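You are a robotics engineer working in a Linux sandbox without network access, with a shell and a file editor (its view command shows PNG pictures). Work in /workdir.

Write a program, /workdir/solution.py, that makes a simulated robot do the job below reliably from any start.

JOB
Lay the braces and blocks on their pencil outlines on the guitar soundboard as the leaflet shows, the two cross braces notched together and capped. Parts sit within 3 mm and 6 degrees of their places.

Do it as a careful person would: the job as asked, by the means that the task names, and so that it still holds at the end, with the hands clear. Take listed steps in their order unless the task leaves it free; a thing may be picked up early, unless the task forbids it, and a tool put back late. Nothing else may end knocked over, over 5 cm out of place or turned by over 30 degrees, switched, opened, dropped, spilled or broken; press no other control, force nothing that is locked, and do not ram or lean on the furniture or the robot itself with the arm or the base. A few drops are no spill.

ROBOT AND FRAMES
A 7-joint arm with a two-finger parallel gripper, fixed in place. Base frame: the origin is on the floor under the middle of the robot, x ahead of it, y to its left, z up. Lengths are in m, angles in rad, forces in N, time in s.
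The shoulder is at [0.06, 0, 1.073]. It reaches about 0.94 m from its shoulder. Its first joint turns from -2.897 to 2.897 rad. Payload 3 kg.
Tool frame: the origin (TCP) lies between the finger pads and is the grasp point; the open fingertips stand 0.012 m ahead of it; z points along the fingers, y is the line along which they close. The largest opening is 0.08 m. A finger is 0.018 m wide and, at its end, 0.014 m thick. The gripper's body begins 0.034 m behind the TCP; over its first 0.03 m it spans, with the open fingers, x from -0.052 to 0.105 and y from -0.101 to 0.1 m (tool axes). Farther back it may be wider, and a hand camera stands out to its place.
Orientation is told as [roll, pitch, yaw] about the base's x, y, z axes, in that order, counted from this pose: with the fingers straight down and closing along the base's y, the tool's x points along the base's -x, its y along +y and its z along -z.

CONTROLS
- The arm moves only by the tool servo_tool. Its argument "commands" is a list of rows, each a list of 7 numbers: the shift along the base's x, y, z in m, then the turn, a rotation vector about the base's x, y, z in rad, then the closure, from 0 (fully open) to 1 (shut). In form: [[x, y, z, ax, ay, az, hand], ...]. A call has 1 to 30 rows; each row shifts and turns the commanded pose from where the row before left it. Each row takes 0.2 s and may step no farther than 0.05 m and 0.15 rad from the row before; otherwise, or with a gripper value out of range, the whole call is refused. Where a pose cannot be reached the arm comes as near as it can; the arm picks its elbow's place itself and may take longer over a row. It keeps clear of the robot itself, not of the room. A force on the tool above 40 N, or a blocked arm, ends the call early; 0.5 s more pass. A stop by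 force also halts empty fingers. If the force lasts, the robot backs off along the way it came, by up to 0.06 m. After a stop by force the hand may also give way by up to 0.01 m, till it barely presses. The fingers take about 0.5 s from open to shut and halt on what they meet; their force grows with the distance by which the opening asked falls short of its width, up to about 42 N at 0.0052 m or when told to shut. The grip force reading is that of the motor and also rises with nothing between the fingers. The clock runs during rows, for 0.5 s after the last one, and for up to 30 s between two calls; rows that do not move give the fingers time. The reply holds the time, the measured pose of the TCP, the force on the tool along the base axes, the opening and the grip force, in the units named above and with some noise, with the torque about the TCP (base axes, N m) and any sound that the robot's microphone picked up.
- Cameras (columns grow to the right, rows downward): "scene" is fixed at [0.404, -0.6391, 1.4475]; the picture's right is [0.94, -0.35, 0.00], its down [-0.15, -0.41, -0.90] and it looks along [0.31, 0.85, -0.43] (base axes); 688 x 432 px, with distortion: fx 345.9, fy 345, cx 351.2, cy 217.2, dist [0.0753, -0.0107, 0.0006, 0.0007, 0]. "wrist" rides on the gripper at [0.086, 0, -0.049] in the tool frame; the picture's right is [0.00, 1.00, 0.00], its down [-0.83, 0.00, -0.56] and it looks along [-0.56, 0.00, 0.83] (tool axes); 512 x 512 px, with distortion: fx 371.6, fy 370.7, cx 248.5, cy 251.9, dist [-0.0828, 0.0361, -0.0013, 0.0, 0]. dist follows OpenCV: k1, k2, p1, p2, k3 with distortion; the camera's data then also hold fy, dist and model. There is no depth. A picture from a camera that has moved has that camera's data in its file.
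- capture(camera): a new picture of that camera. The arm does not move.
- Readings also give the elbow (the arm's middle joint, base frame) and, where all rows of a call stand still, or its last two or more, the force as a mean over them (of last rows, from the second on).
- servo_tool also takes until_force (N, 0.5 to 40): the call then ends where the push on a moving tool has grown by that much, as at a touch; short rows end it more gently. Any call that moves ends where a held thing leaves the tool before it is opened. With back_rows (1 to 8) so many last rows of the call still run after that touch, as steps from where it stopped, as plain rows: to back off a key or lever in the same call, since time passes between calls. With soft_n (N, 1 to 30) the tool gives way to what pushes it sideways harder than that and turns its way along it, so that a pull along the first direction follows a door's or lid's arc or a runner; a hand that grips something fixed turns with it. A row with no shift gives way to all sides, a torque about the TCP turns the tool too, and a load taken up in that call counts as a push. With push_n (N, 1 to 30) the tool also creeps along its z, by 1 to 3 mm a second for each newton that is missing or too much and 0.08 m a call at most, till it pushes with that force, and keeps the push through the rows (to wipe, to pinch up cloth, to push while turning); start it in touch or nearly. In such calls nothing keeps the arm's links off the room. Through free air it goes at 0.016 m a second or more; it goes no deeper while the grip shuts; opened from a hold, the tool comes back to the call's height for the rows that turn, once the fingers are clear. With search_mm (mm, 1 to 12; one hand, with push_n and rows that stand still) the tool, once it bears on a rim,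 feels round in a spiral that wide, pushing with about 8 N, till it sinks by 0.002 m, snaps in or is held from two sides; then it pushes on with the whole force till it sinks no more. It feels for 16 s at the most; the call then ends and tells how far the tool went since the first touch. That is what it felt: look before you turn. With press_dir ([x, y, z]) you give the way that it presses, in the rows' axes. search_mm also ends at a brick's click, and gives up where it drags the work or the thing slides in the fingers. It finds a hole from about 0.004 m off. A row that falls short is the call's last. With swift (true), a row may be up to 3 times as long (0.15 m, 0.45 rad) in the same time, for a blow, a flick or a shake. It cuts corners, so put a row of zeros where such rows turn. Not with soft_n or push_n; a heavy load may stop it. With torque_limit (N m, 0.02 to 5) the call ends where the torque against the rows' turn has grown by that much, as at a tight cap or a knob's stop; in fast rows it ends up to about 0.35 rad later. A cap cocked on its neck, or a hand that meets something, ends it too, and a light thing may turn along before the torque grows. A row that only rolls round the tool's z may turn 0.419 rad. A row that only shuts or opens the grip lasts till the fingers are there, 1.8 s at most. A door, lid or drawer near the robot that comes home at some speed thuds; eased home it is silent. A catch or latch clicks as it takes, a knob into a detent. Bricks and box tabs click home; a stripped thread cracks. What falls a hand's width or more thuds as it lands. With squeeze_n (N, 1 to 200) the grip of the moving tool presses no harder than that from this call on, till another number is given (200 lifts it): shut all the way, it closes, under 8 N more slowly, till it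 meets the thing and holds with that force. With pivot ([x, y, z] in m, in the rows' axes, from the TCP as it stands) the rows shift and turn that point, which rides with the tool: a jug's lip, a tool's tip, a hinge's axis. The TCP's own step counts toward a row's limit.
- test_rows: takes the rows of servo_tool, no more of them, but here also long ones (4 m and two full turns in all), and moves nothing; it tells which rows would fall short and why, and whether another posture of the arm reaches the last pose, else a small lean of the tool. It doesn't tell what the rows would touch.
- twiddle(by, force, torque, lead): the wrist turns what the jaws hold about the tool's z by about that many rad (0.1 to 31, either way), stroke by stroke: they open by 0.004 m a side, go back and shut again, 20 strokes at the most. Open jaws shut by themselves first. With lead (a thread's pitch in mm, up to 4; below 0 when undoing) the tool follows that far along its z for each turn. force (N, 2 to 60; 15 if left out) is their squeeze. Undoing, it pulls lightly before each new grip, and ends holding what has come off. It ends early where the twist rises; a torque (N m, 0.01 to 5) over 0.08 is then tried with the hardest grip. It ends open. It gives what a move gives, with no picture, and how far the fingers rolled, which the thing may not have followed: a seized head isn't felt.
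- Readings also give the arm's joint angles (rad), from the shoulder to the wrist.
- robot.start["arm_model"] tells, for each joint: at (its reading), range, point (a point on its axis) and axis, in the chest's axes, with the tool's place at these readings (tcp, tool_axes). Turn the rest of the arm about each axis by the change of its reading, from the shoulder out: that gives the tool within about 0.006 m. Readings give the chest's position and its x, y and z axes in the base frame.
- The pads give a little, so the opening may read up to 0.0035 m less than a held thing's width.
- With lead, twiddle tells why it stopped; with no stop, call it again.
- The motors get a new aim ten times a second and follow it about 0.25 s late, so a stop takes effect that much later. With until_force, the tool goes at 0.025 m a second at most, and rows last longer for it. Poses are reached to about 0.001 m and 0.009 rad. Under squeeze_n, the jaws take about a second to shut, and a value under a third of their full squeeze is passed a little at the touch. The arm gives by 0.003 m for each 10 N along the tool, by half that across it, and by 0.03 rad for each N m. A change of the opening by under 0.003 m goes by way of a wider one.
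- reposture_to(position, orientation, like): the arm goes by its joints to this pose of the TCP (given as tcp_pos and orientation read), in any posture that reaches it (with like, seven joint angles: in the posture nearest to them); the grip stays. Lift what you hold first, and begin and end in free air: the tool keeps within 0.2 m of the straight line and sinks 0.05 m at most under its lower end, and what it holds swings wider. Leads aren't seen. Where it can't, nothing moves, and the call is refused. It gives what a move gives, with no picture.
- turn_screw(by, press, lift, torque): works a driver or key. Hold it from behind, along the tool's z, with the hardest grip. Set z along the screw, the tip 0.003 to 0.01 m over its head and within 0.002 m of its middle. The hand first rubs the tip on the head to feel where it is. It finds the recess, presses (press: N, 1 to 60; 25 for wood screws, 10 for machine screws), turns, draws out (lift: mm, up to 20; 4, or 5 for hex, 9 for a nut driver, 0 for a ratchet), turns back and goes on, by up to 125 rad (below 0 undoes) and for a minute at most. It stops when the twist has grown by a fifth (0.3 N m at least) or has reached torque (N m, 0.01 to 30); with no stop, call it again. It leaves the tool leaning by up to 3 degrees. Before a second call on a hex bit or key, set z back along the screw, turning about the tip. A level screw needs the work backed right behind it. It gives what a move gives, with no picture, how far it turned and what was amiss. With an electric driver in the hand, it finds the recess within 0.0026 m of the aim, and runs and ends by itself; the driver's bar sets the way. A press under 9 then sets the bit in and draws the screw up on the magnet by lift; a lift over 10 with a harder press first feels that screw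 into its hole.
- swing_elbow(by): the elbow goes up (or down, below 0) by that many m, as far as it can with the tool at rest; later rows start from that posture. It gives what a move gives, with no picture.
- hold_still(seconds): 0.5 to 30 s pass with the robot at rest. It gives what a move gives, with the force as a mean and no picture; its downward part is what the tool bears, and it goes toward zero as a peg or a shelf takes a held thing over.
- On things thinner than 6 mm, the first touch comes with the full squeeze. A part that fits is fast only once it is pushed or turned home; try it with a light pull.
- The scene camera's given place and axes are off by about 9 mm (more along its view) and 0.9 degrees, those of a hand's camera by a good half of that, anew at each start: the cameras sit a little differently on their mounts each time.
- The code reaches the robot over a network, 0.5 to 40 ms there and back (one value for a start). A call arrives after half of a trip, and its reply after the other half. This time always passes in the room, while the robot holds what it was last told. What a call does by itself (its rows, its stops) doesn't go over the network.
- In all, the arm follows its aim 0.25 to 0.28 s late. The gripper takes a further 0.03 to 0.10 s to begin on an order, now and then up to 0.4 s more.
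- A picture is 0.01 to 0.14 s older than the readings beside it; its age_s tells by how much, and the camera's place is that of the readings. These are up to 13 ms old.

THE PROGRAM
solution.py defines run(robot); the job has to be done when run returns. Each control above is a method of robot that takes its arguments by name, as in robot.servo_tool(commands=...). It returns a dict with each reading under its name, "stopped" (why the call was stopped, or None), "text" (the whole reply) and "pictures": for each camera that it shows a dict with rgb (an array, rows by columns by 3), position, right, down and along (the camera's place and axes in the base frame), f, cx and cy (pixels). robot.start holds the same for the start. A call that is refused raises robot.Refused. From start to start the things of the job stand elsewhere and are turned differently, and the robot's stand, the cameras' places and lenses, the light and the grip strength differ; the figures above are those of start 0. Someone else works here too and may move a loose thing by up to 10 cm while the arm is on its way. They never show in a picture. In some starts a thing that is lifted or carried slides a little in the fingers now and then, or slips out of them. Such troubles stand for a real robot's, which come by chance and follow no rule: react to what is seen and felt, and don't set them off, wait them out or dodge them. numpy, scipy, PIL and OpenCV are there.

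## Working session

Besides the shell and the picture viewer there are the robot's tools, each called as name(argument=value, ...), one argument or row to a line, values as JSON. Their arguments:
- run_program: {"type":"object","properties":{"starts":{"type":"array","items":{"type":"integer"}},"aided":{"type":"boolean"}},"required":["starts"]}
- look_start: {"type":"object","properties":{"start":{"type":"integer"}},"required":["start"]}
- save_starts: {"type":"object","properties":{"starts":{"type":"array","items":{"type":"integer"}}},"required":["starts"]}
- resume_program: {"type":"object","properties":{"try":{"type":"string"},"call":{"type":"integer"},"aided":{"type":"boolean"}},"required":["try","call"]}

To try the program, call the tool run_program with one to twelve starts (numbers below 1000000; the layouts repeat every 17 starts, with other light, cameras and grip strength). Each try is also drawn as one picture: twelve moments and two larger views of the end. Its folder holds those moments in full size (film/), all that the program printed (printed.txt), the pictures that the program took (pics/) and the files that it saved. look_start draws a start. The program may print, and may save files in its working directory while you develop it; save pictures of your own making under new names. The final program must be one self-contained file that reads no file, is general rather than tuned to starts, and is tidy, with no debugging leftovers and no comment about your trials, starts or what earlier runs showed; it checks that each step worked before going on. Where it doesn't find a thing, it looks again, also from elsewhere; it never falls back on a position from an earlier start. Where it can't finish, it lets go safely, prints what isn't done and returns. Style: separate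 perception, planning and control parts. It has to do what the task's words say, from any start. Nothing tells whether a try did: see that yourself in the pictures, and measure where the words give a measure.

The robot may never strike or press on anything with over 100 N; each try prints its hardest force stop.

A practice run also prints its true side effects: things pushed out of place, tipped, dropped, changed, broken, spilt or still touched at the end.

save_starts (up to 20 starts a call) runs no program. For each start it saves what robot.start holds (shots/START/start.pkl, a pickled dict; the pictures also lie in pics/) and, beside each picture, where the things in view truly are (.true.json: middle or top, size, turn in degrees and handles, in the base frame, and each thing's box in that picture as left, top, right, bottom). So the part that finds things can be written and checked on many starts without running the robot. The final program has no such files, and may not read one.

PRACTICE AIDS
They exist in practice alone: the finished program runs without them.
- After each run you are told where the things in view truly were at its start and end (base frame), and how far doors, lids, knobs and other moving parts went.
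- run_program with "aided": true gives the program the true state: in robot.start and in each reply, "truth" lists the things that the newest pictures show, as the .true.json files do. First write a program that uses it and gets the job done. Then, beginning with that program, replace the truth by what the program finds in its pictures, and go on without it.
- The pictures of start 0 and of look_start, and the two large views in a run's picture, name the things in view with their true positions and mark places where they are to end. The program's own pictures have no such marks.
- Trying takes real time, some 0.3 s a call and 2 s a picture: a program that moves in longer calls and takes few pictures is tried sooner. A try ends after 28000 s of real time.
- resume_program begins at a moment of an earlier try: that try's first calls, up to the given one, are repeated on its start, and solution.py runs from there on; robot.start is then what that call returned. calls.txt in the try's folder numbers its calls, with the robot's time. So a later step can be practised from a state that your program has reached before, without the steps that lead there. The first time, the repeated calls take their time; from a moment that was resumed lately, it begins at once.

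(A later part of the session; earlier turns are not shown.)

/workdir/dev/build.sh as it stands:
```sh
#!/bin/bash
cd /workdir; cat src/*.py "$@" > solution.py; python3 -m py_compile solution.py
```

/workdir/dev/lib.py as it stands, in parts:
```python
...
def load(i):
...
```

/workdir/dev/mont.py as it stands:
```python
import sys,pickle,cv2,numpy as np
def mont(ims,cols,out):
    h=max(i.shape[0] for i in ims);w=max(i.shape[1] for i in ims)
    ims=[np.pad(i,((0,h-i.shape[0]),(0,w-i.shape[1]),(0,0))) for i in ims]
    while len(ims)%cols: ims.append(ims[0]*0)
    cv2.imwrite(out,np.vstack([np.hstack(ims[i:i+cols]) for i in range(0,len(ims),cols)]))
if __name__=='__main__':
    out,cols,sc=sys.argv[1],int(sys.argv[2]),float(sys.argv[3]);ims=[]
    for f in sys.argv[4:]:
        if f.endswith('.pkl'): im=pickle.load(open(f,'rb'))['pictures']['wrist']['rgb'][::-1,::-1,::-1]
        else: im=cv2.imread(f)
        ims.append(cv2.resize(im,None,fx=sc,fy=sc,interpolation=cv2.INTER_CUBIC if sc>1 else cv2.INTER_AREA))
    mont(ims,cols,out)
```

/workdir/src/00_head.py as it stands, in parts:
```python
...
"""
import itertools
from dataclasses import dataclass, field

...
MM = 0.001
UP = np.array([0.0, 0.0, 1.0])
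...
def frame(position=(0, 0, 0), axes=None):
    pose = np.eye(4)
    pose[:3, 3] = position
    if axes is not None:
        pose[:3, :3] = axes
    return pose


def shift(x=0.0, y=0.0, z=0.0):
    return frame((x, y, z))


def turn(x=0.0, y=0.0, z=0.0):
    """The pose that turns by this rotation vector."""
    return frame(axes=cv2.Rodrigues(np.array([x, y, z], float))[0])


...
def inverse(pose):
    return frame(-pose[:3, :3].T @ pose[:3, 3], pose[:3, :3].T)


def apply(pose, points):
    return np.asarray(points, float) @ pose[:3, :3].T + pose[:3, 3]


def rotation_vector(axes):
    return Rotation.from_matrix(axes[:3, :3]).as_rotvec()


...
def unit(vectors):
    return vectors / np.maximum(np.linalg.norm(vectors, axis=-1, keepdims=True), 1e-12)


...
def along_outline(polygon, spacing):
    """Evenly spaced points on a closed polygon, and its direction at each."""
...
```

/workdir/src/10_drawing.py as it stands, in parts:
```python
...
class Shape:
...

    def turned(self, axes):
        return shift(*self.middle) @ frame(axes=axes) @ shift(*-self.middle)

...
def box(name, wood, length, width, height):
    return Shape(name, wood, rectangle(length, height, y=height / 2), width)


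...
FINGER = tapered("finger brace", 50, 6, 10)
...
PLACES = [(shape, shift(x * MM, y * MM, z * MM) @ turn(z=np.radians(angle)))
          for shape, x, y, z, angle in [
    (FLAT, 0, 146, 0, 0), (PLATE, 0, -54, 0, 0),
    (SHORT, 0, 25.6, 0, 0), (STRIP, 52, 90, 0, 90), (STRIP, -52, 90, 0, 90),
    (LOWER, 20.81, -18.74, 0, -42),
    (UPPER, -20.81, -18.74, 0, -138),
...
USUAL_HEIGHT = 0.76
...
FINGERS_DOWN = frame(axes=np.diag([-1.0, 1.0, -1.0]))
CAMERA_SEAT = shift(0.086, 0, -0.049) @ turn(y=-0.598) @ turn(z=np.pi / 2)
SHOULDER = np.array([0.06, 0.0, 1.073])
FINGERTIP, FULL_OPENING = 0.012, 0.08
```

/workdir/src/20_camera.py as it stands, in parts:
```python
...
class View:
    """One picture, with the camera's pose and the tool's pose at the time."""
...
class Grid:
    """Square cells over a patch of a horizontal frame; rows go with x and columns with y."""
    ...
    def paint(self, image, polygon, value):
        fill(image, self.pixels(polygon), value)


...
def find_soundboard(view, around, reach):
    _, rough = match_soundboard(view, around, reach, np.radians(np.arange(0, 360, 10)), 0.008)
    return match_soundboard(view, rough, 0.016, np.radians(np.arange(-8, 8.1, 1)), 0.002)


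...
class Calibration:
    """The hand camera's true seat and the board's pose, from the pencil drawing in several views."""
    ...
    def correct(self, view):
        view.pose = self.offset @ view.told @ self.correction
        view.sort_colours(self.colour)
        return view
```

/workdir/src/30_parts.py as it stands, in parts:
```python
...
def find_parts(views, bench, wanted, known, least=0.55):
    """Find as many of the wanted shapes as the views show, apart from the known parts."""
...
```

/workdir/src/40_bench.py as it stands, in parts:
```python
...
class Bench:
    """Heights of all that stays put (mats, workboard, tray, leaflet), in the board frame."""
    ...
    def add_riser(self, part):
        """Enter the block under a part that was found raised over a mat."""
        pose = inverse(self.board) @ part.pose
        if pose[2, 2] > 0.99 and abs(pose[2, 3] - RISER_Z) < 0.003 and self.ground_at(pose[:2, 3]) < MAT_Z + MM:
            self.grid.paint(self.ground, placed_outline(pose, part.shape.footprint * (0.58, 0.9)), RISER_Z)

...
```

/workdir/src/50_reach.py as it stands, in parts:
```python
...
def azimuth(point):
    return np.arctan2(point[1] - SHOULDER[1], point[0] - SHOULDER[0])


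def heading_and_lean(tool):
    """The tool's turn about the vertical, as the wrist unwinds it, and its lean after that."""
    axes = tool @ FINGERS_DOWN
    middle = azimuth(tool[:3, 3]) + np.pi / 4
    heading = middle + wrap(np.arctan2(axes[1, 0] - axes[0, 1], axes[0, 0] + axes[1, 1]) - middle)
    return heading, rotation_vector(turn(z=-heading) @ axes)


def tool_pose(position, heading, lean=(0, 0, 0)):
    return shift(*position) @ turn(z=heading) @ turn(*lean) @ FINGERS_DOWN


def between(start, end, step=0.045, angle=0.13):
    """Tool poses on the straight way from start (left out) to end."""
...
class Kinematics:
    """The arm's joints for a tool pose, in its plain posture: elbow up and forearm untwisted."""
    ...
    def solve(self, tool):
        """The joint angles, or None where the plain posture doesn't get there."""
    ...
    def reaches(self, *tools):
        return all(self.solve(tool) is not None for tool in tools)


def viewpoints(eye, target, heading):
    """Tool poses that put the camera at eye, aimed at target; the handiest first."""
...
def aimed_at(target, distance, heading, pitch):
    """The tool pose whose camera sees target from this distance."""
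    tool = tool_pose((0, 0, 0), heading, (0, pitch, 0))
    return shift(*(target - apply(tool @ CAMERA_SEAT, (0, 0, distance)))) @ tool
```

```bash
cd /workdir; python3 - <<'E'
p='/workdir/src/10_drawing.py'; s=open(p).read()
s=s.replace('''    def turned(self, axes):''','''    def skin(self, spacing):
        """Points all over the body's surface."""
        points = []
        for face, normal in zip(self.faces, self.normals):
            corners = self.corners[face]
            along = unit(corners[1] - corners[0])
            axes = frame(corners[0], np.array([along, np.cross(normal, along), normal]).T)
            outline = apply(inverse(axes), corners)[:, :2]
            grid = Grid(axes, *zip(outline.min(axis=0), outline.max(axis=0)), spacing)
            inside = np.zeros(grid.shape, np.uint8)
            grid.paint(inside, outline, 1)
            points += [grid.points()[inside > 0], along_outline(corners, spacing)[0]]
        return np.vstack(points)

    def turned(self, axes):''')
s=s.replace("    def skin(self","    @functools.cache\n    def skin(self")
open(p,'w').write(s)
p='/workdir/src/00_head.py'; s=open(p).read()
s=s.replace("import itertools\nfrom dataclasses import dataclass, field","import functools\nimport itertools\nfrom dataclasses import dataclass")
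open(p,'w').write(s)
E
cat > src/55_room.py <<'E'
# ======================================================================================
# Planning: clearances, routes and grasps
# ======================================================================================

def box_points(x_range, y_range, z_range, spacing):
    """Points on the surface of a box."""
    ticks = [np.linspace(low, high, int(abs(high - low) / spacing) + 2) for low, high in (x_range, y_range, z_range)]
    points = np.stack(np.meshgrid(*ticks, indexing="ij"), axis=-1)
    outer = np.ones(points.shape[:3], bool)
    outer[1:-1, 1:-1, 1:-1] = False
    return points[outer]


@functools.cache
def finger_points(shut, opening):
    """The room (tool frame) that the fingers need between two openings."""
    tip = box_points((-0.0095, 0.0095), (shut / 2 + 0.001, opening / 2 + 0.0155), (-0.010, FINGERTIP), 0.003)
    root = box_points((-0.013, 0.013), (shut / 2 + 0.001, opening / 2 + 0.028), (-0.034, -0.012), 0.005)
    return np.vstack([tip, root, tip * (1, -1, 1), root * (1, -1, 1)])


HAND_BODY = np.vstack([box_points((-0.056, 0.109), (-0.105, 0.105), (-0.07, -0.034), 0.006),
                       box_points((-0.06, 0.06), (-0.06, 0.06), (-0.26, -0.07), 0.015)])


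class Room:
    """A height map of the bench with the parts on it."""

    def __init__(self, bench, parts):
        self.bench, self.heights = bench, bench.ground.copy()
        self.to_board = inverse(bench.board)
        for part in parts:
            local = apply(self.to_board @ part.pose, part.shape.skin(0.7 * MM))
            np.maximum.at(self.heights, self.cells(local), local[:, 2])

    def cells(self, local):
        grid = self.bench.grid
        return tuple(np.clip(np.round((local[:, :2] - grid.origin) / grid.cell).astype(int),
                             0, np.array(grid.shape) - 1).T)

    def gap(self, pose, points):
        """How far the points, given in this pose's frame, can sink before one of them touches."""
        local = apply(self.to_board @ pose, points)
        return (local[:, 2] - self.heights[self.cells(local)]).min()

    def admits(self, tool, shut, opening):
        return self.gap(tool, finger_points(shut, opening)) > 0.7 * MM and self.gap(tool, HAND_BODY) > 3 * MM


def plan_route(arm, room, start, goal, points, margin):
    """Tool poses from start to goal: up, across and down, as low as the margin allows.

    points (tool frame) are all that moves with the tool.  None if no route is in reach.
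    """
    first, last = heading_and_lean(start), heading_and_lean(goal)
    middle = apply(room.bench.board, (-0.02, 0, start[2, 3] - room.bench.board[2, 3]))
    detours = [[], [tool_pose(goal[:3, 3], *first)], [tool_pose(start[:3, 3], *last)],
               [tool_pose(middle, *first), tool_pose(middle, *last)],
               [tool_pose(middle, first[0]), tool_pose(middle, last[0])]]
    routes = []
    for number, detour in enumerate(detours):
        stops = [start, *detour, goal]
        swept = [start] + [p for a, b in zip(stops, stops[1:]) for p in between(a, b, 0.012, 0.06)]
        height = max([p[2, 3] + margin - gap for p in swept if (gap := room.gap(p, points)) < margin], default=0)
        route = [shift(z=max(0, height - p[2, 3])) @ p for p in stops]
        routes.append((max(height, min(start[2, 3], goal[2, 3])) + 0.01 * number, route))
    for _, route in sorted(routes, key=lambda option: option[0]):
        if arm.reaches(*(p for a, b in zip(route, route[1:]) for p in between(a, b, 0.08, 0.35))):
            return route + [goal]
    return None


@dataclass
class Grasp:
    """How the tool holds a part, and where the part then goes."""
    hold: np.ndarray        # the tool's pose in the part's frame
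    goal: np.ndarray        # the part's pose when it is laid down
    width: float
    opening: float


RELEASE_GAP = 0.005


def holds(shape):
    """The ways to hold an upright part, the best first: (hold, width), shallower and shallower."""
    length, width, height = shape.size
    tall = height > 0.03
    tips = (np.array([0.034, 0.038, 0.042, 0.046, 0.05]) if tall
            else np.arange(max(1.0 * MM, 0.2 * height - 0.5 * MM), height - 2.4 * MM, 1.2 * MM))
    leans = np.arange(-75, 76, 5) if tall else (0, -10, 10, -20, 20, -30)
    options = []
    for quarter in range(4):
        lengthwise = quarter % 2 == 1
        if lengthwise and length > 0.06:
            continue
        span = width if lengthwise else length
        offsets = [0] if tall else [u for u in np.arange(-0.09, 0.091, 0.01) if abs(u) < 0.3 * span + 0.001]
        for offset, lean in itertools.product(offsets, leans):
            cost = abs(lean) / 10 + abs(offset) / 0.015 + lengthwise * (0.5 if tall else 3)
            axes = turn(z=quarter * np.pi / 2) @ shift(offset)
            options.append((cost, length if lengthwise else width,
                            [axes @ shift(z=tip + FINGERTIP) @ turn(y=np.radians(lean)) @ FINGERS_DOWN
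                             if tall else
                             axes @ shift(z=tip + 0.0095 * abs(np.sin(np.radians(lean)))) @ turn(y=np.radians(lean))
                             @ shift(z=FINGERTIP) @ FINGERS_DOWN for tip in tips]))
    return sorted(options, key=lambda option: option[0])


def plan_grasp(arm, room, part, goal):
    """The best grasp that fits the part both where it lies and at its goal, or None.

    The room must not hold the part itself.
    """
    shape, best, least = part.shape, None, np.inf
    twins = [twin for twin in shape.twins if (part.pose @ twin)[2, 2] > -0.3]
    for cost, width, depths in holds(shape):
        if cost >= least:
            break
        for twin, spare in itertools.product(twins, (0.012, 0.007)):
            opening = min(width + spare, FULL_OPENING)
            for depth, hold in enumerate(depths):
                pick, place = part.pose @ twin @ hold, goal @ hold
                if pick[2, 2] > -0.2 or abs(pick[2, 1]) > 0.45:
                    break
                if room.admits(pick, width, opening) and room.admits(place, width, width + RELEASE_GAP):
                    total = (cost + 0.1 * depth + (spare < 0.01) + 3 * (1 + pick[2, 2]) + 2 * abs(pick[2, 1])
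                             + 0.1 * sum(abs(heading_and_lean(t)[0] - azimuth(t[:3, 3]) - 0.6) for t in (pick, place)))
                    if total < least and arm.reaches(pick, shift(z=0.06) @ pick, place, shift(z=0.05) @ place):
                        best, least = Grasp(twin @ hold, goal @ inverse(twin), width, opening), total
                    break
    return best


def plan_view(arm, room, start, eye, target, points):
    """A route to a tool pose whose camera is at eye, or near it, and aimed at target."""
    outward = unit((eye - SHOULDER) * (1, 1, 0))
    for out, up in sorted(itertools.product(np.arange(-0.3, 0.16, 0.03), (0, 0.04, 0.08)), key=lambda o: np.hypot(*o)):
        for tool in viewpoints(eye + out * outward + up * UP, target, heading_and_lean(start)[0]):
            if room.gap(tool, points) > 0.025 and arm.reaches(tool):
                route = plan_route(arm, room, start, tool, points, 0.025)
                if route:
                    return route
    return None


E
cat > src/60_control.py <<'E'
# ======================================================================================
# Control: the arm and the hand
# ======================================================================================

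class Trouble(Exception):
    """A step didn't go as planned."""


class Arm:
    """Moves the tool through poses, and keeps the last readings."""

    def __init__(self, robot):
        self.robot, self.kinematics = robot, Kinematics(robot.start)
        self.reading = robot.start
        self.aim = self.pose
        self.closure = 1 - self.opening / FULL_OPENING if self.opening < FULL_OPENING else 0.0

    @property
    def pose(self):
        axes = Rotation.from_euler("xyz", self.reading["orientation"]).as_matrix()
        return frame(self.reading["tcp_pos"], axes) @ FINGERS_DOWN

    @property
    def opening(self):
        return self.reading["width"]

    def follow(self, poses, step=0.045, rests=1, **options):
        """Go through the poses on straight lines; tells why it was stopped, if it was."""
        path = [self.aim]
        for pose in poses:
            if np.abs(pose - path[-1]).max() > 1e-6:
                path += between(path[-1], pose, step)
        path += [path[-1]] * rests
        for first in range(0, len(path) - 1, 30):
            leg = path[first:first + 31]
            rows = [[*(b[:3, 3] - a[:3, 3]), *rotation_vector(b @ inverse(a)), self.closure] for a, b in zip(leg, leg[1:])]
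            self.reading = self.robot.servo_tool(commands=np.array(rows).tolist(), **options)
            self.aim = leg[-1]
            if self.reading["stopped"]:
                self.aim = self.pose
                return self.reading["stopped"]
        return None

    def go(self, poses, **options):
        stopped = self.follow(poses, **options)
        if stopped:
            raise Trouble(f"the arm was stopped: {stopped}")

    def error(self, goal):
        """The shift and the turn that are left to the goal."""
        return goal[:3, 3] - self.pose[:3, 3], rotation_vector(goal @ inverse(self.pose))

    def settle(self, goal, within, turned=0.012, tries=6):
        """The joints stick a little, so nudge the aim till the tool rests near enough."""
        for _ in range(tries):
            gap, spin = self.error(goal)
            if np.abs(gap).max() < within and np.abs(spin).max() < turned:
                return True
            share = 0.3 if np.linalg.norm(gap) < 0.003 else 0.8
            self.go([frame(self.aim[:3, 3] + share * gap, (turn(*share * spin) @ self.aim)[:3, :3])])
        return False

    def open_to(self, opening):
        self.closure = float(np.clip(1 - opening / FULL_OPENING, 0, 1))
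        self.go([], rests=2)

    def shut(self, squeeze=200):
        self.closure = 1.0
        self.go([], rests=3, squeeze_n=squeeze)

    def feel_down(self, depth, force):
        """Sink slowly till something bears on the tool; tells whether something did."""
        return self.follow([shift(z=-depth) @ self.aim], step=0.0008, rests=0, until_force=force) is not None

    def untwist(self):
        """Bring the arm back to its plain posture if its elbow has wandered."""
        joints = self.kinematics.solve(self.pose)
        if joints is not None and abs(self.reading["joint angles"][2]) > 0.9:
            try:
                self.reading = self.robot.reposture_to(position=self.reading["tcp_pos"], like=joints.tolist(),
                                                       orientation=self.reading["orientation"])
                self.aim = self.pose
            except self.robot.Refused:
                pass

    def picture(self):
        return View(self.robot.capture(camera="wrist")["pictures"]["wrist"], self.pose, self.opening)


E
cat > src/70_job.py <<'E'
# ======================================================================================
# The job
# ======================================================================================

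class Job:
    def __init__(self, robot):
        self.robot, self.arm = robot, Arm(robot)
        self.kinematics = self.arm.kinematics
        self.parts = []

    # ---- looking ----

    def find_board(self):
        arm = self.arm
        _, board = find_soundboard(View(self.robot.start["pictures"]["scene"]), shift(SHOULDER[0], 0, USUAL_HEIGHT), 0.85)
        bearing = azimuth(board[:3, 3])
        arm.go([shift(z=max(0, 1.08 - arm.pose[2, 3])) @ arm.pose, aimed_at(board[:3, 3], 0.38, bearing, 0.45)])
        views = [arm.picture()]
        _, board = find_soundboard(views[0], board, 0.12)
        for distance, heading, pitch in [(0.26, -1.5, 0), (0.22, -0.6, 0.45), (0.22, 0.3, 0), (0.26, 1.5, 0),
                                         (0.30, 2.9, 0.1), (0.24, 1.2, 0.5)]:
            arm.go([aimed_at(board[:3, 3], distance, bearing + heading, pitch)])
            views.append(arm.picture())
        self.calibration = Calibration(views, board)
        self.board = self.calibration.board
        self.bench = Bench(self.board)

    def picture(self):
        return self.calibration.correct(self.arm.picture())

    def hand(self):
        return np.vstack([HAND_BODY, finger_points(0, round(self.arm.opening, 2) + 0.005)])

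    def look(self, eye, target):
        route = plan_view(self.kinematics, Room(self.bench, self.parts), self.arm.aim, eye, target, self.hand())
        if route is None:
            return []
        self.arm.go(route)
        if self.arm.pose[2, 3] > self.board[2, 3] + 0.18:
            self.arm.untwist()
        return [self.picture()]

    def survey(self):
        self.arm.open_to(FULL_OPENING)
        views = []
        for row, x in enumerate((0.13, -0.02, -0.17)):
            for y in np.linspace(-0.55, 0.55, 6)[::1 - 2 * (row % 2)]:
                views += self.look(apply(self.board, (x, 0.93 * y, 0.34)), apply(self.board, (1.15 * x + 0.03, y, 0)))
        self.bench = Bench(self.board, views)
        self.parts = find_parts(views, self.bench, [shape for shape, _ in PLACES], [])
        for part in self.parts:
            self.bench.add_riser(part)

    def others(self, part):
        return [other for other in self.parts if other is not part]

    def close_views(self, part):
        distance = max(0.16, 0.85 * part.shape.size[0]) + part.shape.size[2]
        views = []
        for bearing in (1.9, -1.25, 0.3):
            eye = apply(part.level @ turn(z=bearing), distance * np.array([0.57, 0, 0.82]))
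            views += self.look(eye, part.middle)
        return views
E
cat > dev/t_rec.py <<'E'
import pickle,time
LOG=[];TAG=['cal']
_pic=Arm.picture
def _picture(self):
    r=self.robot.capture(camera='wrist'); p=dict(r['pictures']['wrist'])
    LOG.append(dict(tag=TAG[0],pic=p,tool=self.pose,opening=self.opening,truth=r.get('truth'),joints=self.reading['joint angles'],aim=self.aim))
    return View(p,self.pose,self.opening)
Arm.picture=_picture
np.set_printoptions(suppress=True,linewidth=170,precision=3)
E
cat > dev/t_collect.py <<'E'
def run(robot):
    job=Job(robot)
    try:
        job.find_board(); TAG[0]='survey'; job.survey()
        print(len(job.parts),'parts')
        for n,p in enumerate(job.parts):
            if p.shape is FINGER and n%3: continue
            TAG[0]=f'close{n}'; job.close_views(p)
    finally:
        print('max err',max(np.linalg.norm(l['aim'][:3,3]-l['tool'][:3,3]) for l in LOG),'j3',max(abs(l['joints'][2]) for l in LOG))
        pickle.dump(dict(log=LOG,board=job.board,truth=robot.start.get('truth'),parts=[(p.shape.name,p.pose) for p in job.parts]),open('rec.pkl','wb'))
E
dev/build.sh dev/t_rec.py dev/t_collect.py; python3 dev/det.py n 0 4
```

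```text
Traceback (most recent call last):
  File "/workdir/dev/det.py", line 20, in <module>
    print(i,len(parts),'t %.1f %.1f'%(t1-t,time.time()-t1),[(m[:2,3].round(3),np.degrees(rotation_vector(m))[2].round(1)) for m in b.mats],[enclosing_box(t)[1] for t in b.trays])
                                                                                                                                                                         ^^^^^^^
AttributeError: 'Bench' object has no attribute 'trays'
```

```bash
cd /workdir; sed -i 's/,\[enclosing_box(t)\[1\] for t in b.trays\])/)/' dev/det.py; python3 dev/det.py n 0 4; cat > dev/t.py <<'E'
exec(open('dev/lib.py').read())
for i in (0,1,14):
    st=pickle.load(open(f'shots/{i}/start.pkl','rb')); kin=Kinematics(st)
    r=pickle.load(open(f'rec/{i}.pkl','rb')); B=r['board']; b=Bench(B); room=Room(b,[])
    cur=r['log'][6]['tool']; pts=np.vstack([HAND_BODY,finger_points(0,.08)])
    for row, x in enumerate((0.13, -0.02, -0.17)):
        for y in np.linspace(-0.55, 0.55, 6)[::1 - 2 * (row % 2)]:
            t=time.time(); route=plan_view(kin,room,cur,apply(B,(x,.93*y,.34)),apply(B,(1.15*x+.03,y,0)),pts)
            if route is None: print('none');continue
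            cur=route[-1]; print(i,x,round(y,2),apply(inverse(B),(cur@CAMERA_SEAT)[:3,3]),len(route),round(heading_and_lean(cur)[0],1),round(time.time()-t,2))
E
python3 dev/t.py
```

```text
0 17 t 1.1 12.7 [(array([0.009, 0.333]), np.float64(178.5)), (array([ 0.001, -0.353]), np.float64(180.0))]
   BAD upper cross brace -> upper cross brace [ 0.3 -0.6  2.9] tilt 0.2 0 yaw -0.3 fit 0.87 seen 3.9
   BAD tail block -> tail block [ 1.2 -4.5 -8. ] tilt 1.1 0 yaw 0.1 fit 0.93 seen 1.8
   extra finger brace [0.613 0.047 0.758] fit 0.88
4 17 t 1.0 14.0 [(array([0.011, 0.338]), np.float64(2.2)), (array([ 0.001, -0.353]), np.float64(180.0))]
   BAD soundhole strip -> soundhole strip [-1.2 -0.9 -0.1] tilt 2.6 0 yaw 1.0 fit 0.69 seen 2.8
   BAD short soundhole block -> upper cross brace [127.5  36.3   4.4] tilt 0.2 180 yaw 1.4 fit 0.82 seen 2.6
   BAD upper cross brace -> upper cross brace [-2.5  0.3  1.4] tilt 0.2 0 yaw -179.6 fit 0.82 seen 2.6
   BAD long tone bar -> long tone bar [ 1.  -0.   2.7] tilt 0.4 0 yaw 0.1 fit 0.88 seen 3.5
   BAD neck block -> neck block [-0.5 -0.5  1.9] tilt 0.5 0 yaw -0.9 fit 0.68 seen 3.7
   extra finger brace [ 0.417 -0.2    0.759] fit 0.81
   extra short soundhole block [0.777 0.658 0.744] fit 0.96
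0 0.13 -0.55 [ 0.13  -0.511  0.34 ] 3 2.6 0.17
0 0.13 -0.33 [ 0.13  -0.307  0.34 ] 3 2.6 0.14
0 0.13 -0.11 [ 0.13  -0.102  0.34 ] 3 2.6 0.09
0 0.13 0.11 [0.13  0.102 0.34 ] 3 2.6 0.13
0 0.13 0.33 [0.13  0.307 0.34 ] 3 2.6 0.17
0 0.13 0.55 [0.13  0.511 0.34 ] 3 2.9 0.19
0 -0.02 0.55 [-0.02   0.511  0.34 ] 3 3.0 0.18
0 -0.02 0.33 [-0.02   0.307  0.34 ] 3 3.0 0.2
0 -0.02 0.11 [-0.02   0.102  0.34 ] 3 3.0 0.13
0 -0.02 -0.11 [-0.02  -0.102  0.34 ] 3 3.0 0.12
0 -0.02 -0.33 [-0.02  -0.307  0.34 ] 3 2.6 0.16
0 -0.02 -0.55 [-0.02  -0.511  0.34 ] 3 2.6 0.12
0 -0.17 -0.55 [-0.17  -0.511  0.34 ] 3 2.6 0.12
0 -0.17 -0.33 [-0.17  -0.307  0.34 ] 3 2.6 0.12
0 -0.17 -0.11 [-0.17  -0.102  0.34 ] 3 2.6 0.1
0 -0.17 0.11 [-0.17   0.102  0.34 ] 3 2.6 0.08
0 -0.17 0.33 [-0.17   0.307  0.34 ] 3 2.6 0.09
0 -0.17 0.55 [-0.17   0.511  0.34 ] 3 2.6 0.15
1 0.13 -0.55 [ 0.13  -0.511  0.34 ] 3 1.0 0.16
1 0.13 -0.33 [ 0.13  -0.307  0.34 ] 3 1.0 0.12
1 0.13 -0.11 [ 0.13  -0.102  0.34 ] 3 1.0 0.1
1 0.13 0.11 [0.13  0.102 0.34 ] 3 1.0 0.13
1 0.13 0.33 [0.13  0.307 0.34 ] 3 1.0 0.16
1 0.13 0.55 [0.13  0.511 0.34 ] 3 1.8 0.16
1 -0.02 0.55 [-0.02   0.511  0.34 ] 3 1.8 0.13
1 -0.02 0.33 [-0.02   0.307  0.34 ] 3 1.8 0.13
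1 -0.02 0.11 [-0.02   0.102  0.34 ] 3 1.8 0.1
1 -0.02 -0.11 [-0.02  -0.102  0.34 ] 3 1.8 0.09
1 -0.02 -0.33 [-0.02  -0.307  0.34 ] 3 1.8 0.09
1 -0.02 -0.55 [-0.02  -0.511  0.34 ] 3 1.8 0.11
1 -0.17 -0.55 [-0.17  -0.511  0.34 ] 3 1.4 0.14
1 -0.17 -0.33 [-0.17  -0.307  0.34 ] 3 1.4 0.13
1 -0.17 -0.11 [-0.17  -0.102  0.34 ] 3 1.4 0.11
1 -0.17 0.11 [-0.17   0.102  0.34 ] 3 1.4 0.11
1 -0.17 0.33 [-0.17   0.307  0.34 ] 3 1.4 0.11
1 -0.17 0.55 [-0.17   0.511  0.34 ] 3 1.4 0.19
14 0.13 -0.55 [ 0.13  -0.511  0.34 ] 3 1.8 0.17
14 0.13 -0.33 [ 0.13  -0.307  0.34 ] 3 1.8 0.11
14 0.13 -0.11 [ 0.13  -0.102  0.34 ] 3 1.8 0.09
14 0.13 0.11 [0.13  0.102 0.34 ] 3 1.8 0.1
14 0.13 0.33 [0.13  0.307 0.34 ] 3 1.8 0.1
14 0.13 0.55 [0.13  0.511 0.34 ] 3 2.9 0.23
14 -0.02 0.55 [-0.02   0.511  0.34 ] 3 3.0 0.2
14 -0.02 0.33 [-0.02   0.307  0.34 ] 3 3.0 0.12
14 -0.02 0.11 [-0.02   0.102  0.34 ] 3 3.0 0.11
14 -0.02 -0.11 [-0.02  -0.102  0.34 ] 3 3.0 0.07
14 -0.02 -0.33 [-0.02  -0.307  0.34 ] 3 2.6 0.11
14 -0.02 -0.55 [-0.02  -0.511  0.34 ] 3 2.6 0.11
14 -0.17 -0.55 [-0.17  -0.511  0.34 ] 3 2.2 0.2
14 -0.17 -0.33 [-0.17  -0.307  0.34 ] 3 2.2 0.11
14 -0.17 -0.11 [-0.17  -0.102  0.34 ] 3 2.2 0.09
14 -0.17 0.11 [-0.17   0.102  0.34 ] 3 2.2 0.08
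14 -0.17 0.33 [-0.17   0.307  0.34 ] 3 2.2 0.12
14 -0.17 0.55 [-0.17   0.511  0.34 ] 3 2.2 0.13
```

run_program(
  starts=[17,21,23,24,28,32],
  aided=true,
)

```text
start 17: the program ran to its end; ended at 353 s after 151 calls; force stops 0; side effects: none; picture: runs/010_start17/film.png
truly, at the start (base frame, m): rosewood bridge plate middle [0.371, 0.586, 0.762], turned -46.0 degrees; wide flat brace middle [0.329, 0.609, 0.762], turned 44.0 degrees; soundhole strip middle [0.233, 0.518, 0.763], turned 44.0 degrees; soundhole strip middle [0.183, 0.47, 0.763], turned 44.0 degrees; lower cross brace middle [0.128, 0.643, 0.756], turned 6.0 degrees; upper cross brace middle [0.244, 0.597, 0.759], turned 44.0 degrees; rosewood lap cap middle [0.274, 0.493, 0.762], turned 44.0 degrees; thick upper bar middle [0.866, -0.012, 0.756], turned 127.0 degrees; long tone bar middle [0.804, 0.104, 0.758], turned 45.0 degrees; long tone bar middle [0.88, 0.231, 0.755], turned -138.0 degrees; neck block middle [0.75, -0.105, 0.768], turned -172.0 degrees; tail block middle [0.602, -0.028, 0.768], turned 28.0 degrees; finger brace middle [0.782, 0.218, 0.757], turned 45.0 degrees; finger brace middle [0.725, 0.161, 0.757], turned 45.0 degrees; finger brace middle [0.669, 0.105, 0.757], turned 45.0 degrees; finger brace middle [0.612, 0.048, 0.757], turned 45.0 degrees
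truly, at the end (base frame, m): rosewood bridge plate middle [0.371, 0.586, 0.762], turned -46.0 degrees; wide flat brace middle [0.329, 0.609, 0.762], turned 44.0 degrees; soundhole strip middle [0.233, 0.518, 0.763], turned 44.0 degrees; soundhole strip middle [0.183, 0.47, 0.763], turned 44.0 degrees; short soundhole block middle [0.21, 0.464, 0.756], turned 50.0 degrees; lower cross brace middle [0.128, 0.643, 0.756], turned 6.0 degrees; upper cross brace middle [0.244, 0.597, 0.759], turned 44.0 degrees; rosewood lap cap middle [0.274, 0.493, 0.762], turned 44.0 degrees; thick upper bar middle [0.866, -0.012, 0.756], turned 127.0 degrees; long tone bar middle [0.804, 0.104, 0.758], turned 45.0 degrees; long tone bar middle [0.88, 0.231, 0.755], turned -138.0 degrees; neck block middle [0.75, -0.105, 0.768], turned -172.0 degrees; tail block middle [0.602, -0.028, 0.768], turned 28.0 degrees; finger brace middle [0.782, 0.218, 0.757], turned 45.0 degrees; finger brace middle [0.725, 0.161, 0.757], turned 45.0 degrees; finger brace middle [0.669, 0.105, 0.757], turned 45.0 degrees
17 parts
max err 0.008220722353107472 j3 1.286

start 21: the program ran to its end; ended at 294 s after 139 calls; force stops 0; side effects: none; picture: runs/010_start21/film.png
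truly, at the start (base frame, m): rosewood bridge plate middle [0.632, 0.362, 0.762], turned -88.0 degrees; wide flat brace middle [0.616, 0.407, 0.762], turned 2.0 degrees; soundhole strip middle [0.484, 0.402, 0.763], turned 2.0 degrees; soundhole strip middle [0.414, 0.399, 0.763], turned 2.0 degrees; lower cross brace middle [0.509, 0.475, 0.76], turned -5.0 degrees; upper cross brace middle [0.518, 0.574, 0.747], turned -177.0 degrees; rosewood lap cap middle [0.498, 0.356, 0.762], turned 2.0 degrees; thick upper bar middle [0.592, -0.337, 0.76], turned 0.0 degrees; long tone bar middle [0.592, -0.295, 0.758], turned 0.0 degrees; long tone bar middle [0.592, -0.253, 0.758], turned 0.0 degrees; neck block middle [0.396, -0.303, 0.78], turned 61.0 degrees; tail block middle [0.74, -0.229, 0.768], turned -90.0 degrees; finger brace middle [0.657, -0.199, 0.757], turned 0.0 degrees; finger brace middle [0.577, -0.199, 0.757], turned 0.0 degrees; finger brace middle [0.497, -0.199, 0.757], turned 0.0 degrees; finger brace middle [0.417, -0.199, 0.757], turned 0.0 degrees
truly, at the end (base frame, m): rosewood bridge plate middle [0.632, 0.362, 0.762], turned -88.0 degrees; wide flat brace middle [0.616, 0.407, 0.762], turned 2.0 degrees; soundhole strip middle [0.484, 0.402, 0.763], turned 2.0 degrees; soundhole strip middle [0.414, 0.399, 0.763], turned 2.0 degrees; lower cross brace middle [0.509, 0.475, 0.76], turned -5.0 degrees; upper cross brace middle [0.518, 0.574, 0.747], turned -177.0 degrees; rosewood lap cap middle [0.498, 0.356, 0.762], turned 2.0 degrees; thick upper bar middle [0.592, -0.337, 0.76], turned 0.0 degrees; long tone bar middle [0.592, -0.295, 0.758], turned 0.0 degrees; long tone bar middle [0.592, -0.253, 0.758], turned 0.0 degrees; neck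 block middle [0.396, -0.303, 0.78], turned 61.0 degrees; tail block middle [0.74, -0.229, 0.768], turned -90.0 degrees; finger brace middle [0.657, -0.199, 0.757], turned 0.0 degrees; finger brace middle [0.577, -0.199, 0.757], turned 0.0 degrees; finger brace middle [0.497, -0.199, 0.757], turned 0.0 degrees; finger brace middle [0.417, -0.199, 0.757], turned 0.0 degrees
17 parts
max err 0.008353880846549377 j3 1.833

start 23: the program ran to its end; ended at 363 s after 153 calls; force stops 0; side effects: none; picture: runs/010_start23/film.png
truly, at the start (base frame, m): rosewood bridge plate middle [0.563, 0.263, 0.762], turned -97.0 degrees; wide flat brace middle [0.554, 0.31, 0.762], turned -7.0 degrees; soundhole strip middle [0.423, 0.326, 0.763], turned -7.0 degrees; soundhole strip middle [0.353, 0.334, 0.763], turned -7.0 degrees; short soundhole block middle [0.295, 0.105, 0.744], turned -134.0 degrees; lower cross brace middle [0.571, 0.454, 0.748], turned 162.0 degrees; upper cross brace middle [0.506, 0.391, 0.759], turned 180.0 degrees; rosewood lap cap middle [0.429, 0.279, 0.762], turned -7.0 degrees; thick upper bar middle [0.551, -0.447, 0.76], turned -174.0 degrees; long tone bar middle [0.542, -0.395, 0.758], turned 0.0 degrees; long tone bar middle [0.498, -0.35, 0.758], turned -3.0 degrees; neck block middle [0.373, -0.483, 0.776], turned -138.0 degrees; tail block middle [0.283, -0.37, 0.749], turned 0.0 degrees; finger brace middle [0.607, -0.299, 0.757], turned 0.0 degrees; finger brace middle [0.527, -0.299, 0.757], turned 0.0 degrees; finger brace middle [0.447, -0.299, 0.757], turned 0.0 degrees
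truly, at the end (base frame, m): rosewood bridge plate middle [0.563, 0.263, 0.762], turned -97.0 degrees; wide flat brace middle [0.554, 0.31, 0.762], turned -7.0 degrees; soundhole strip middle [0.423, 0.326, 0.763], turned -7.0 degrees; soundhole strip middle [0.353, 0.334, 0.763], turned -7.0 degrees; short soundhole block middle [0.295, 0.105, 0.744], turned -134.0 degrees; lower cross brace middle [0.571, 0.454, 0.748], turned 162.0 degrees; upper cross brace middle [0.506, 0.391, 0.759], turned 180.0 degrees; rosewood lap cap middle [0.429, 0.279, 0.762], turned -7.0 degrees; thick upper bar middle [0.551, -0.447, 0.76], turned -174.0 degrees; long tone bar middle [0.542, -0.395, 0.758], turned 0.0 degrees; long tone bar middle [0.498, -0.35, 0.758], turned -3.0 degrees; neck block middle [0.373, -0.483, 0.776], turned -138.0 degrees; tail block middle [0.283, -0.37, 0.749], turned 0.0 degrees; finger brace middle [0.607, -0.299, 0.757], turned 0.0 degrees; finger brace middle [0.527, -0.299, 0.757], turned 0.0 degrees; finger brace middle [0.447, -0.299, 0.757], turned 0.0 degrees
17 parts
max err 0.10554621161248336 j3 2.454

start 24: the program ran to its end; ended at 283 s after 132 calls; force stops 0; side effects: none; picture: runs/010_start24/film.png
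truly, at the start (base frame, m): rosewood bridge plate middle [0.329, 0.622, 0.762], turned -45.0 degrees; wide flat brace middle [0.286, 0.643, 0.762], turned 45.0 degrees; soundhole strip middle [0.192, 0.55, 0.763], turned 45.0 degrees; soundhole strip middle [0.143, 0.501, 0.763], turned 45.0 degrees; short soundhole block middle [0.344, 0.22, 0.744], turned 74.0 degrees; lower cross brace middle [0.11, 0.723, 0.748], turned 26.0 degrees; upper cross brace middle [0.186, 0.648, 0.759], turned 39.0 degrees; rosewood lap cap middle [0.233, 0.526, 0.762], turned 45.0 degrees; thick upper bar middle [0.798, 0.11, 0.76], turned 45.0 degrees; long tone bar middle [0.769, 0.139, 0.758], turned 45.0 degrees; long tone bar middle [0.569, -0.013, 0.743], turned -39.0 degrees; neck block middle [0.814, 0.006, 0.768], turned 20.0 degrees; tail block middle [0.765, -0.041, 0.768], turned -113.0 degrees; finger brace middle [0.747, 0.253, 0.757], turned 45.0 degrees; finger brace middle [0.69, 0.197, 0.757], turned 45.0 degrees; finger brace middle [0.634, 0.14, 0.757], turned 45.0 degrees
truly, at the end (base frame, m): rosewood bridge plate middle [0.329, 0.622, 0.762], turned -45.0 degrees; wide flat brace middle [0.286, 0.643, 0.762], turned 45.0 degrees; soundhole strip middle [0.192, 0.55, 0.763], turned 45.0 degrees; soundhole strip middle [0.143, 0.501, 0.763], turned 45.0 degrees; lower cross brace middle [0.11, 0.723, 0.748], turned 26.0 degrees; upper cross brace middle [0.186, 0.648, 0.759], turned 39.0 degrees; rosewood lap cap middle [0.233, 0.526, 0.762], turned 45.0 degrees; thick upper bar middle [0.798, 0.11, 0.76], turned 45.0 degrees; long tone bar middle [0.769, 0.139, 0.758], turned 45.0 degrees; long tone bar middle [0.569, -0.013, 0.743], turned -39.0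 degrees; neck block middle [0.814, 0.006, 0.768], turned 20.0 degrees; tail block middle [0.765, -0.041, 0.768], turned -113.0 degrees; finger brace middle [0.747, 0.253, 0.757], turned 45.0 degrees; finger brace middle [0.69, 0.197, 0.757], turned 45.0 degrees; finger brace middle [0.634, 0.14, 0.757], turned 45.0 degrees; finger brace middle [0.577, 0.083, 0.757], turned 45.0 degrees
17 parts
max err 0.009040898748586572 j3 1.175

start 28: the program ran to its end; ended at 294 s after 133 calls; force stops 0; side effects: none; picture: runs/010_start28/film.png
truly, at the start (base frame, m): rosewood bridge plate middle [0.277, 0.643, 0.762], turned -48.0 degrees; wide flat brace middle [0.235, 0.667, 0.762], turned 42.0 degrees; soundhole strip middle [0.137, 0.578, 0.763], turned 42.0 degrees; soundhole strip middle [0.086, 0.531, 0.763], turned 42.0 degrees; short soundhole block middle [0.044, 0.596, 0.756], turned 27.0 degrees; lower cross brace middle [0.142, 0.764, 0.758], turned -163.0 degrees; upper cross brace middle [0.15, 0.657, 0.759], turned 42.0 degrees; rosewood lap cap middle [0.177, 0.552, 0.762], turned 42.0 degrees; thick upper bar middle [0.794, 0.048, 0.755], turned 144.0 degrees; long tone bar middle [0.733, 0.175, 0.758], turned 45.0 degrees; long tone bar middle [0.704, 0.204, 0.758], turned 45.0 degrees; neck block middle [0.716, -0.017, 0.768], turned 114.0 degrees; tail block middle [0.685, 0.338, 0.768], turned 135.0 degrees; finger brace middle [0.711, 0.288, 0.757], turned 45.0 degrees; finger brace middle [0.655, 0.232, 0.757], turned 45.0 degrees; finger brace middle [0.598, 0.175, 0.757], turned 45.0 degrees
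truly, at the end (base frame, m): rosewood bridge plate middle [0.277, 0.643, 0.762], turned -48.0 degrees; wide flat brace middle [0.235, 0.667, 0.762], turned 42.0 degrees; soundhole strip middle [0.137, 0.578, 0.763], turned 42.0 degrees; soundhole strip middle [0.086, 0.531, 0.763], turned 42.0 degrees; short soundhole block middle [0.044, 0.596, 0.756], turned 27.0 degrees; lower cross brace middle [0.142, 0.764, 0.758], turned -163.0 degrees; upper cross brace middle [0.15, 0.657, 0.759], turned 42.0 degrees; rosewood lap cap middle [0.177, 0.552, 0.762], turned 42.0 degrees; thick upper bar middle [0.794, 0.048, 0.755], turned 144.0 degrees; long tone bar middle [0.733, 0.175, 0.758], turned 45.0 degrees; long tone bar middle [0.704, 0.204, 0.758], turned 45.0 degrees; neck block middle [0.716, -0.017, 0.768], turned 114.0 degrees; tail block middle [0.685, 0.338, 0.768], turned 135.0 degrees; finger brace middle [0.711, 0.288, 0.757], turned 45.0 degrees; finger brace middle [0.655, 0.232, 0.757], turned 45.0 degrees; finger brace middle [0.598, 0.175, 0.757], turned 45.0 degrees
17 parts
max err 0.005196305114580825 j3 1.03

start 32: the program ran to its end; ended at 287 s after 136 calls; force stops 0; side effects: none; picture: runs/010_start32/film.png
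truly, at the start (base frame, m): rosewood bridge plate middle [0.348, 0.632, 0.762], turned -45.0 degrees; wide flat brace middle [0.305, 0.654, 0.762], turned 45.0 degrees; soundhole strip middle [0.212, 0.56, 0.763], turned 45.0 degrees; soundhole strip middle [0.162, 0.511, 0.763], turned 45.0 degrees; short soundhole block middle [0.114, 0.456, 0.744], turned 58.0 degrees; lower cross brace middle [0.092, 0.682, 0.757], turned -48.0 degrees; upper cross brace middle [0.315, 0.739, 0.759], turned -140.0 degrees; rosewood lap cap middle [0.253, 0.536, 0.762], turned 45.0 degrees; thick upper bar middle [0.798, 0.11, 0.76], turned 45.0 degrees; long tone bar middle [0.769, 0.139, 0.758], turned 45.0 degrees; long tone bar middle [0.771, 0.208, 0.758], turned 31.0 degrees; neck block middle [0.783, -0.009, 0.754], turned -10.0 degrees; tail block middle [0.664, 0.037, 0.78], turned 133.0 degrees; finger brace middle [0.747, 0.253, 0.757], turned 45.0 degrees; finger brace middle [0.69, 0.197, 0.757], turned 45.0 degrees; finger brace middle [0.634, 0.14, 0.757], turned 45.0 degrees
truly, at the end (base frame, m): rosewood bridge plate middle [0.348, 0.632, 0.762], turned -45.0 degrees; wide flat brace middle [0.305, 0.654, 0.762], turned 45.0 degrees; soundhole strip middle [0.212, 0.56, 0.763], turned 45.0 degrees; soundhole strip middle [0.162, 0.511, 0.763], turned 45.0 degrees; short soundhole block middle [0.114, 0.456, 0.744], turned 58.0 degrees; lower cross brace middle [0.092, 0.682, 0.757], turned -48.0 degrees; upper cross brace middle [0.315, 0.739, 0.759], turned -140.0 degrees; rosewood lap cap middle [0.253, 0.536, 0.762], turned 45.0 degrees; thick upper bar middle [0.798, 0.11, 0.76], turned 45.0 degrees; long tone bar middle [0.769, 0.139, 0.758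], turned 45.0 degrees; long tone bar middle [0.771, 0.208, 0.758], turned 31.0 degrees; neck block middle [0.783, -0.009, 0.754], turned -10.0 degrees; tail block middle [0.664, 0.037, 0.78], turned 133.0 degrees; finger brace middle [0.69, 0.197, 0.757], turned 45.0 degrees; finger brace middle [0.634, 0.14, 0.757], turned 45.0 degrees; finger brace middle [0.577, 0.083, 0.757], turned 45.0 degrees
16 parts
max err 0.006236995061617567 j3 1.105
```

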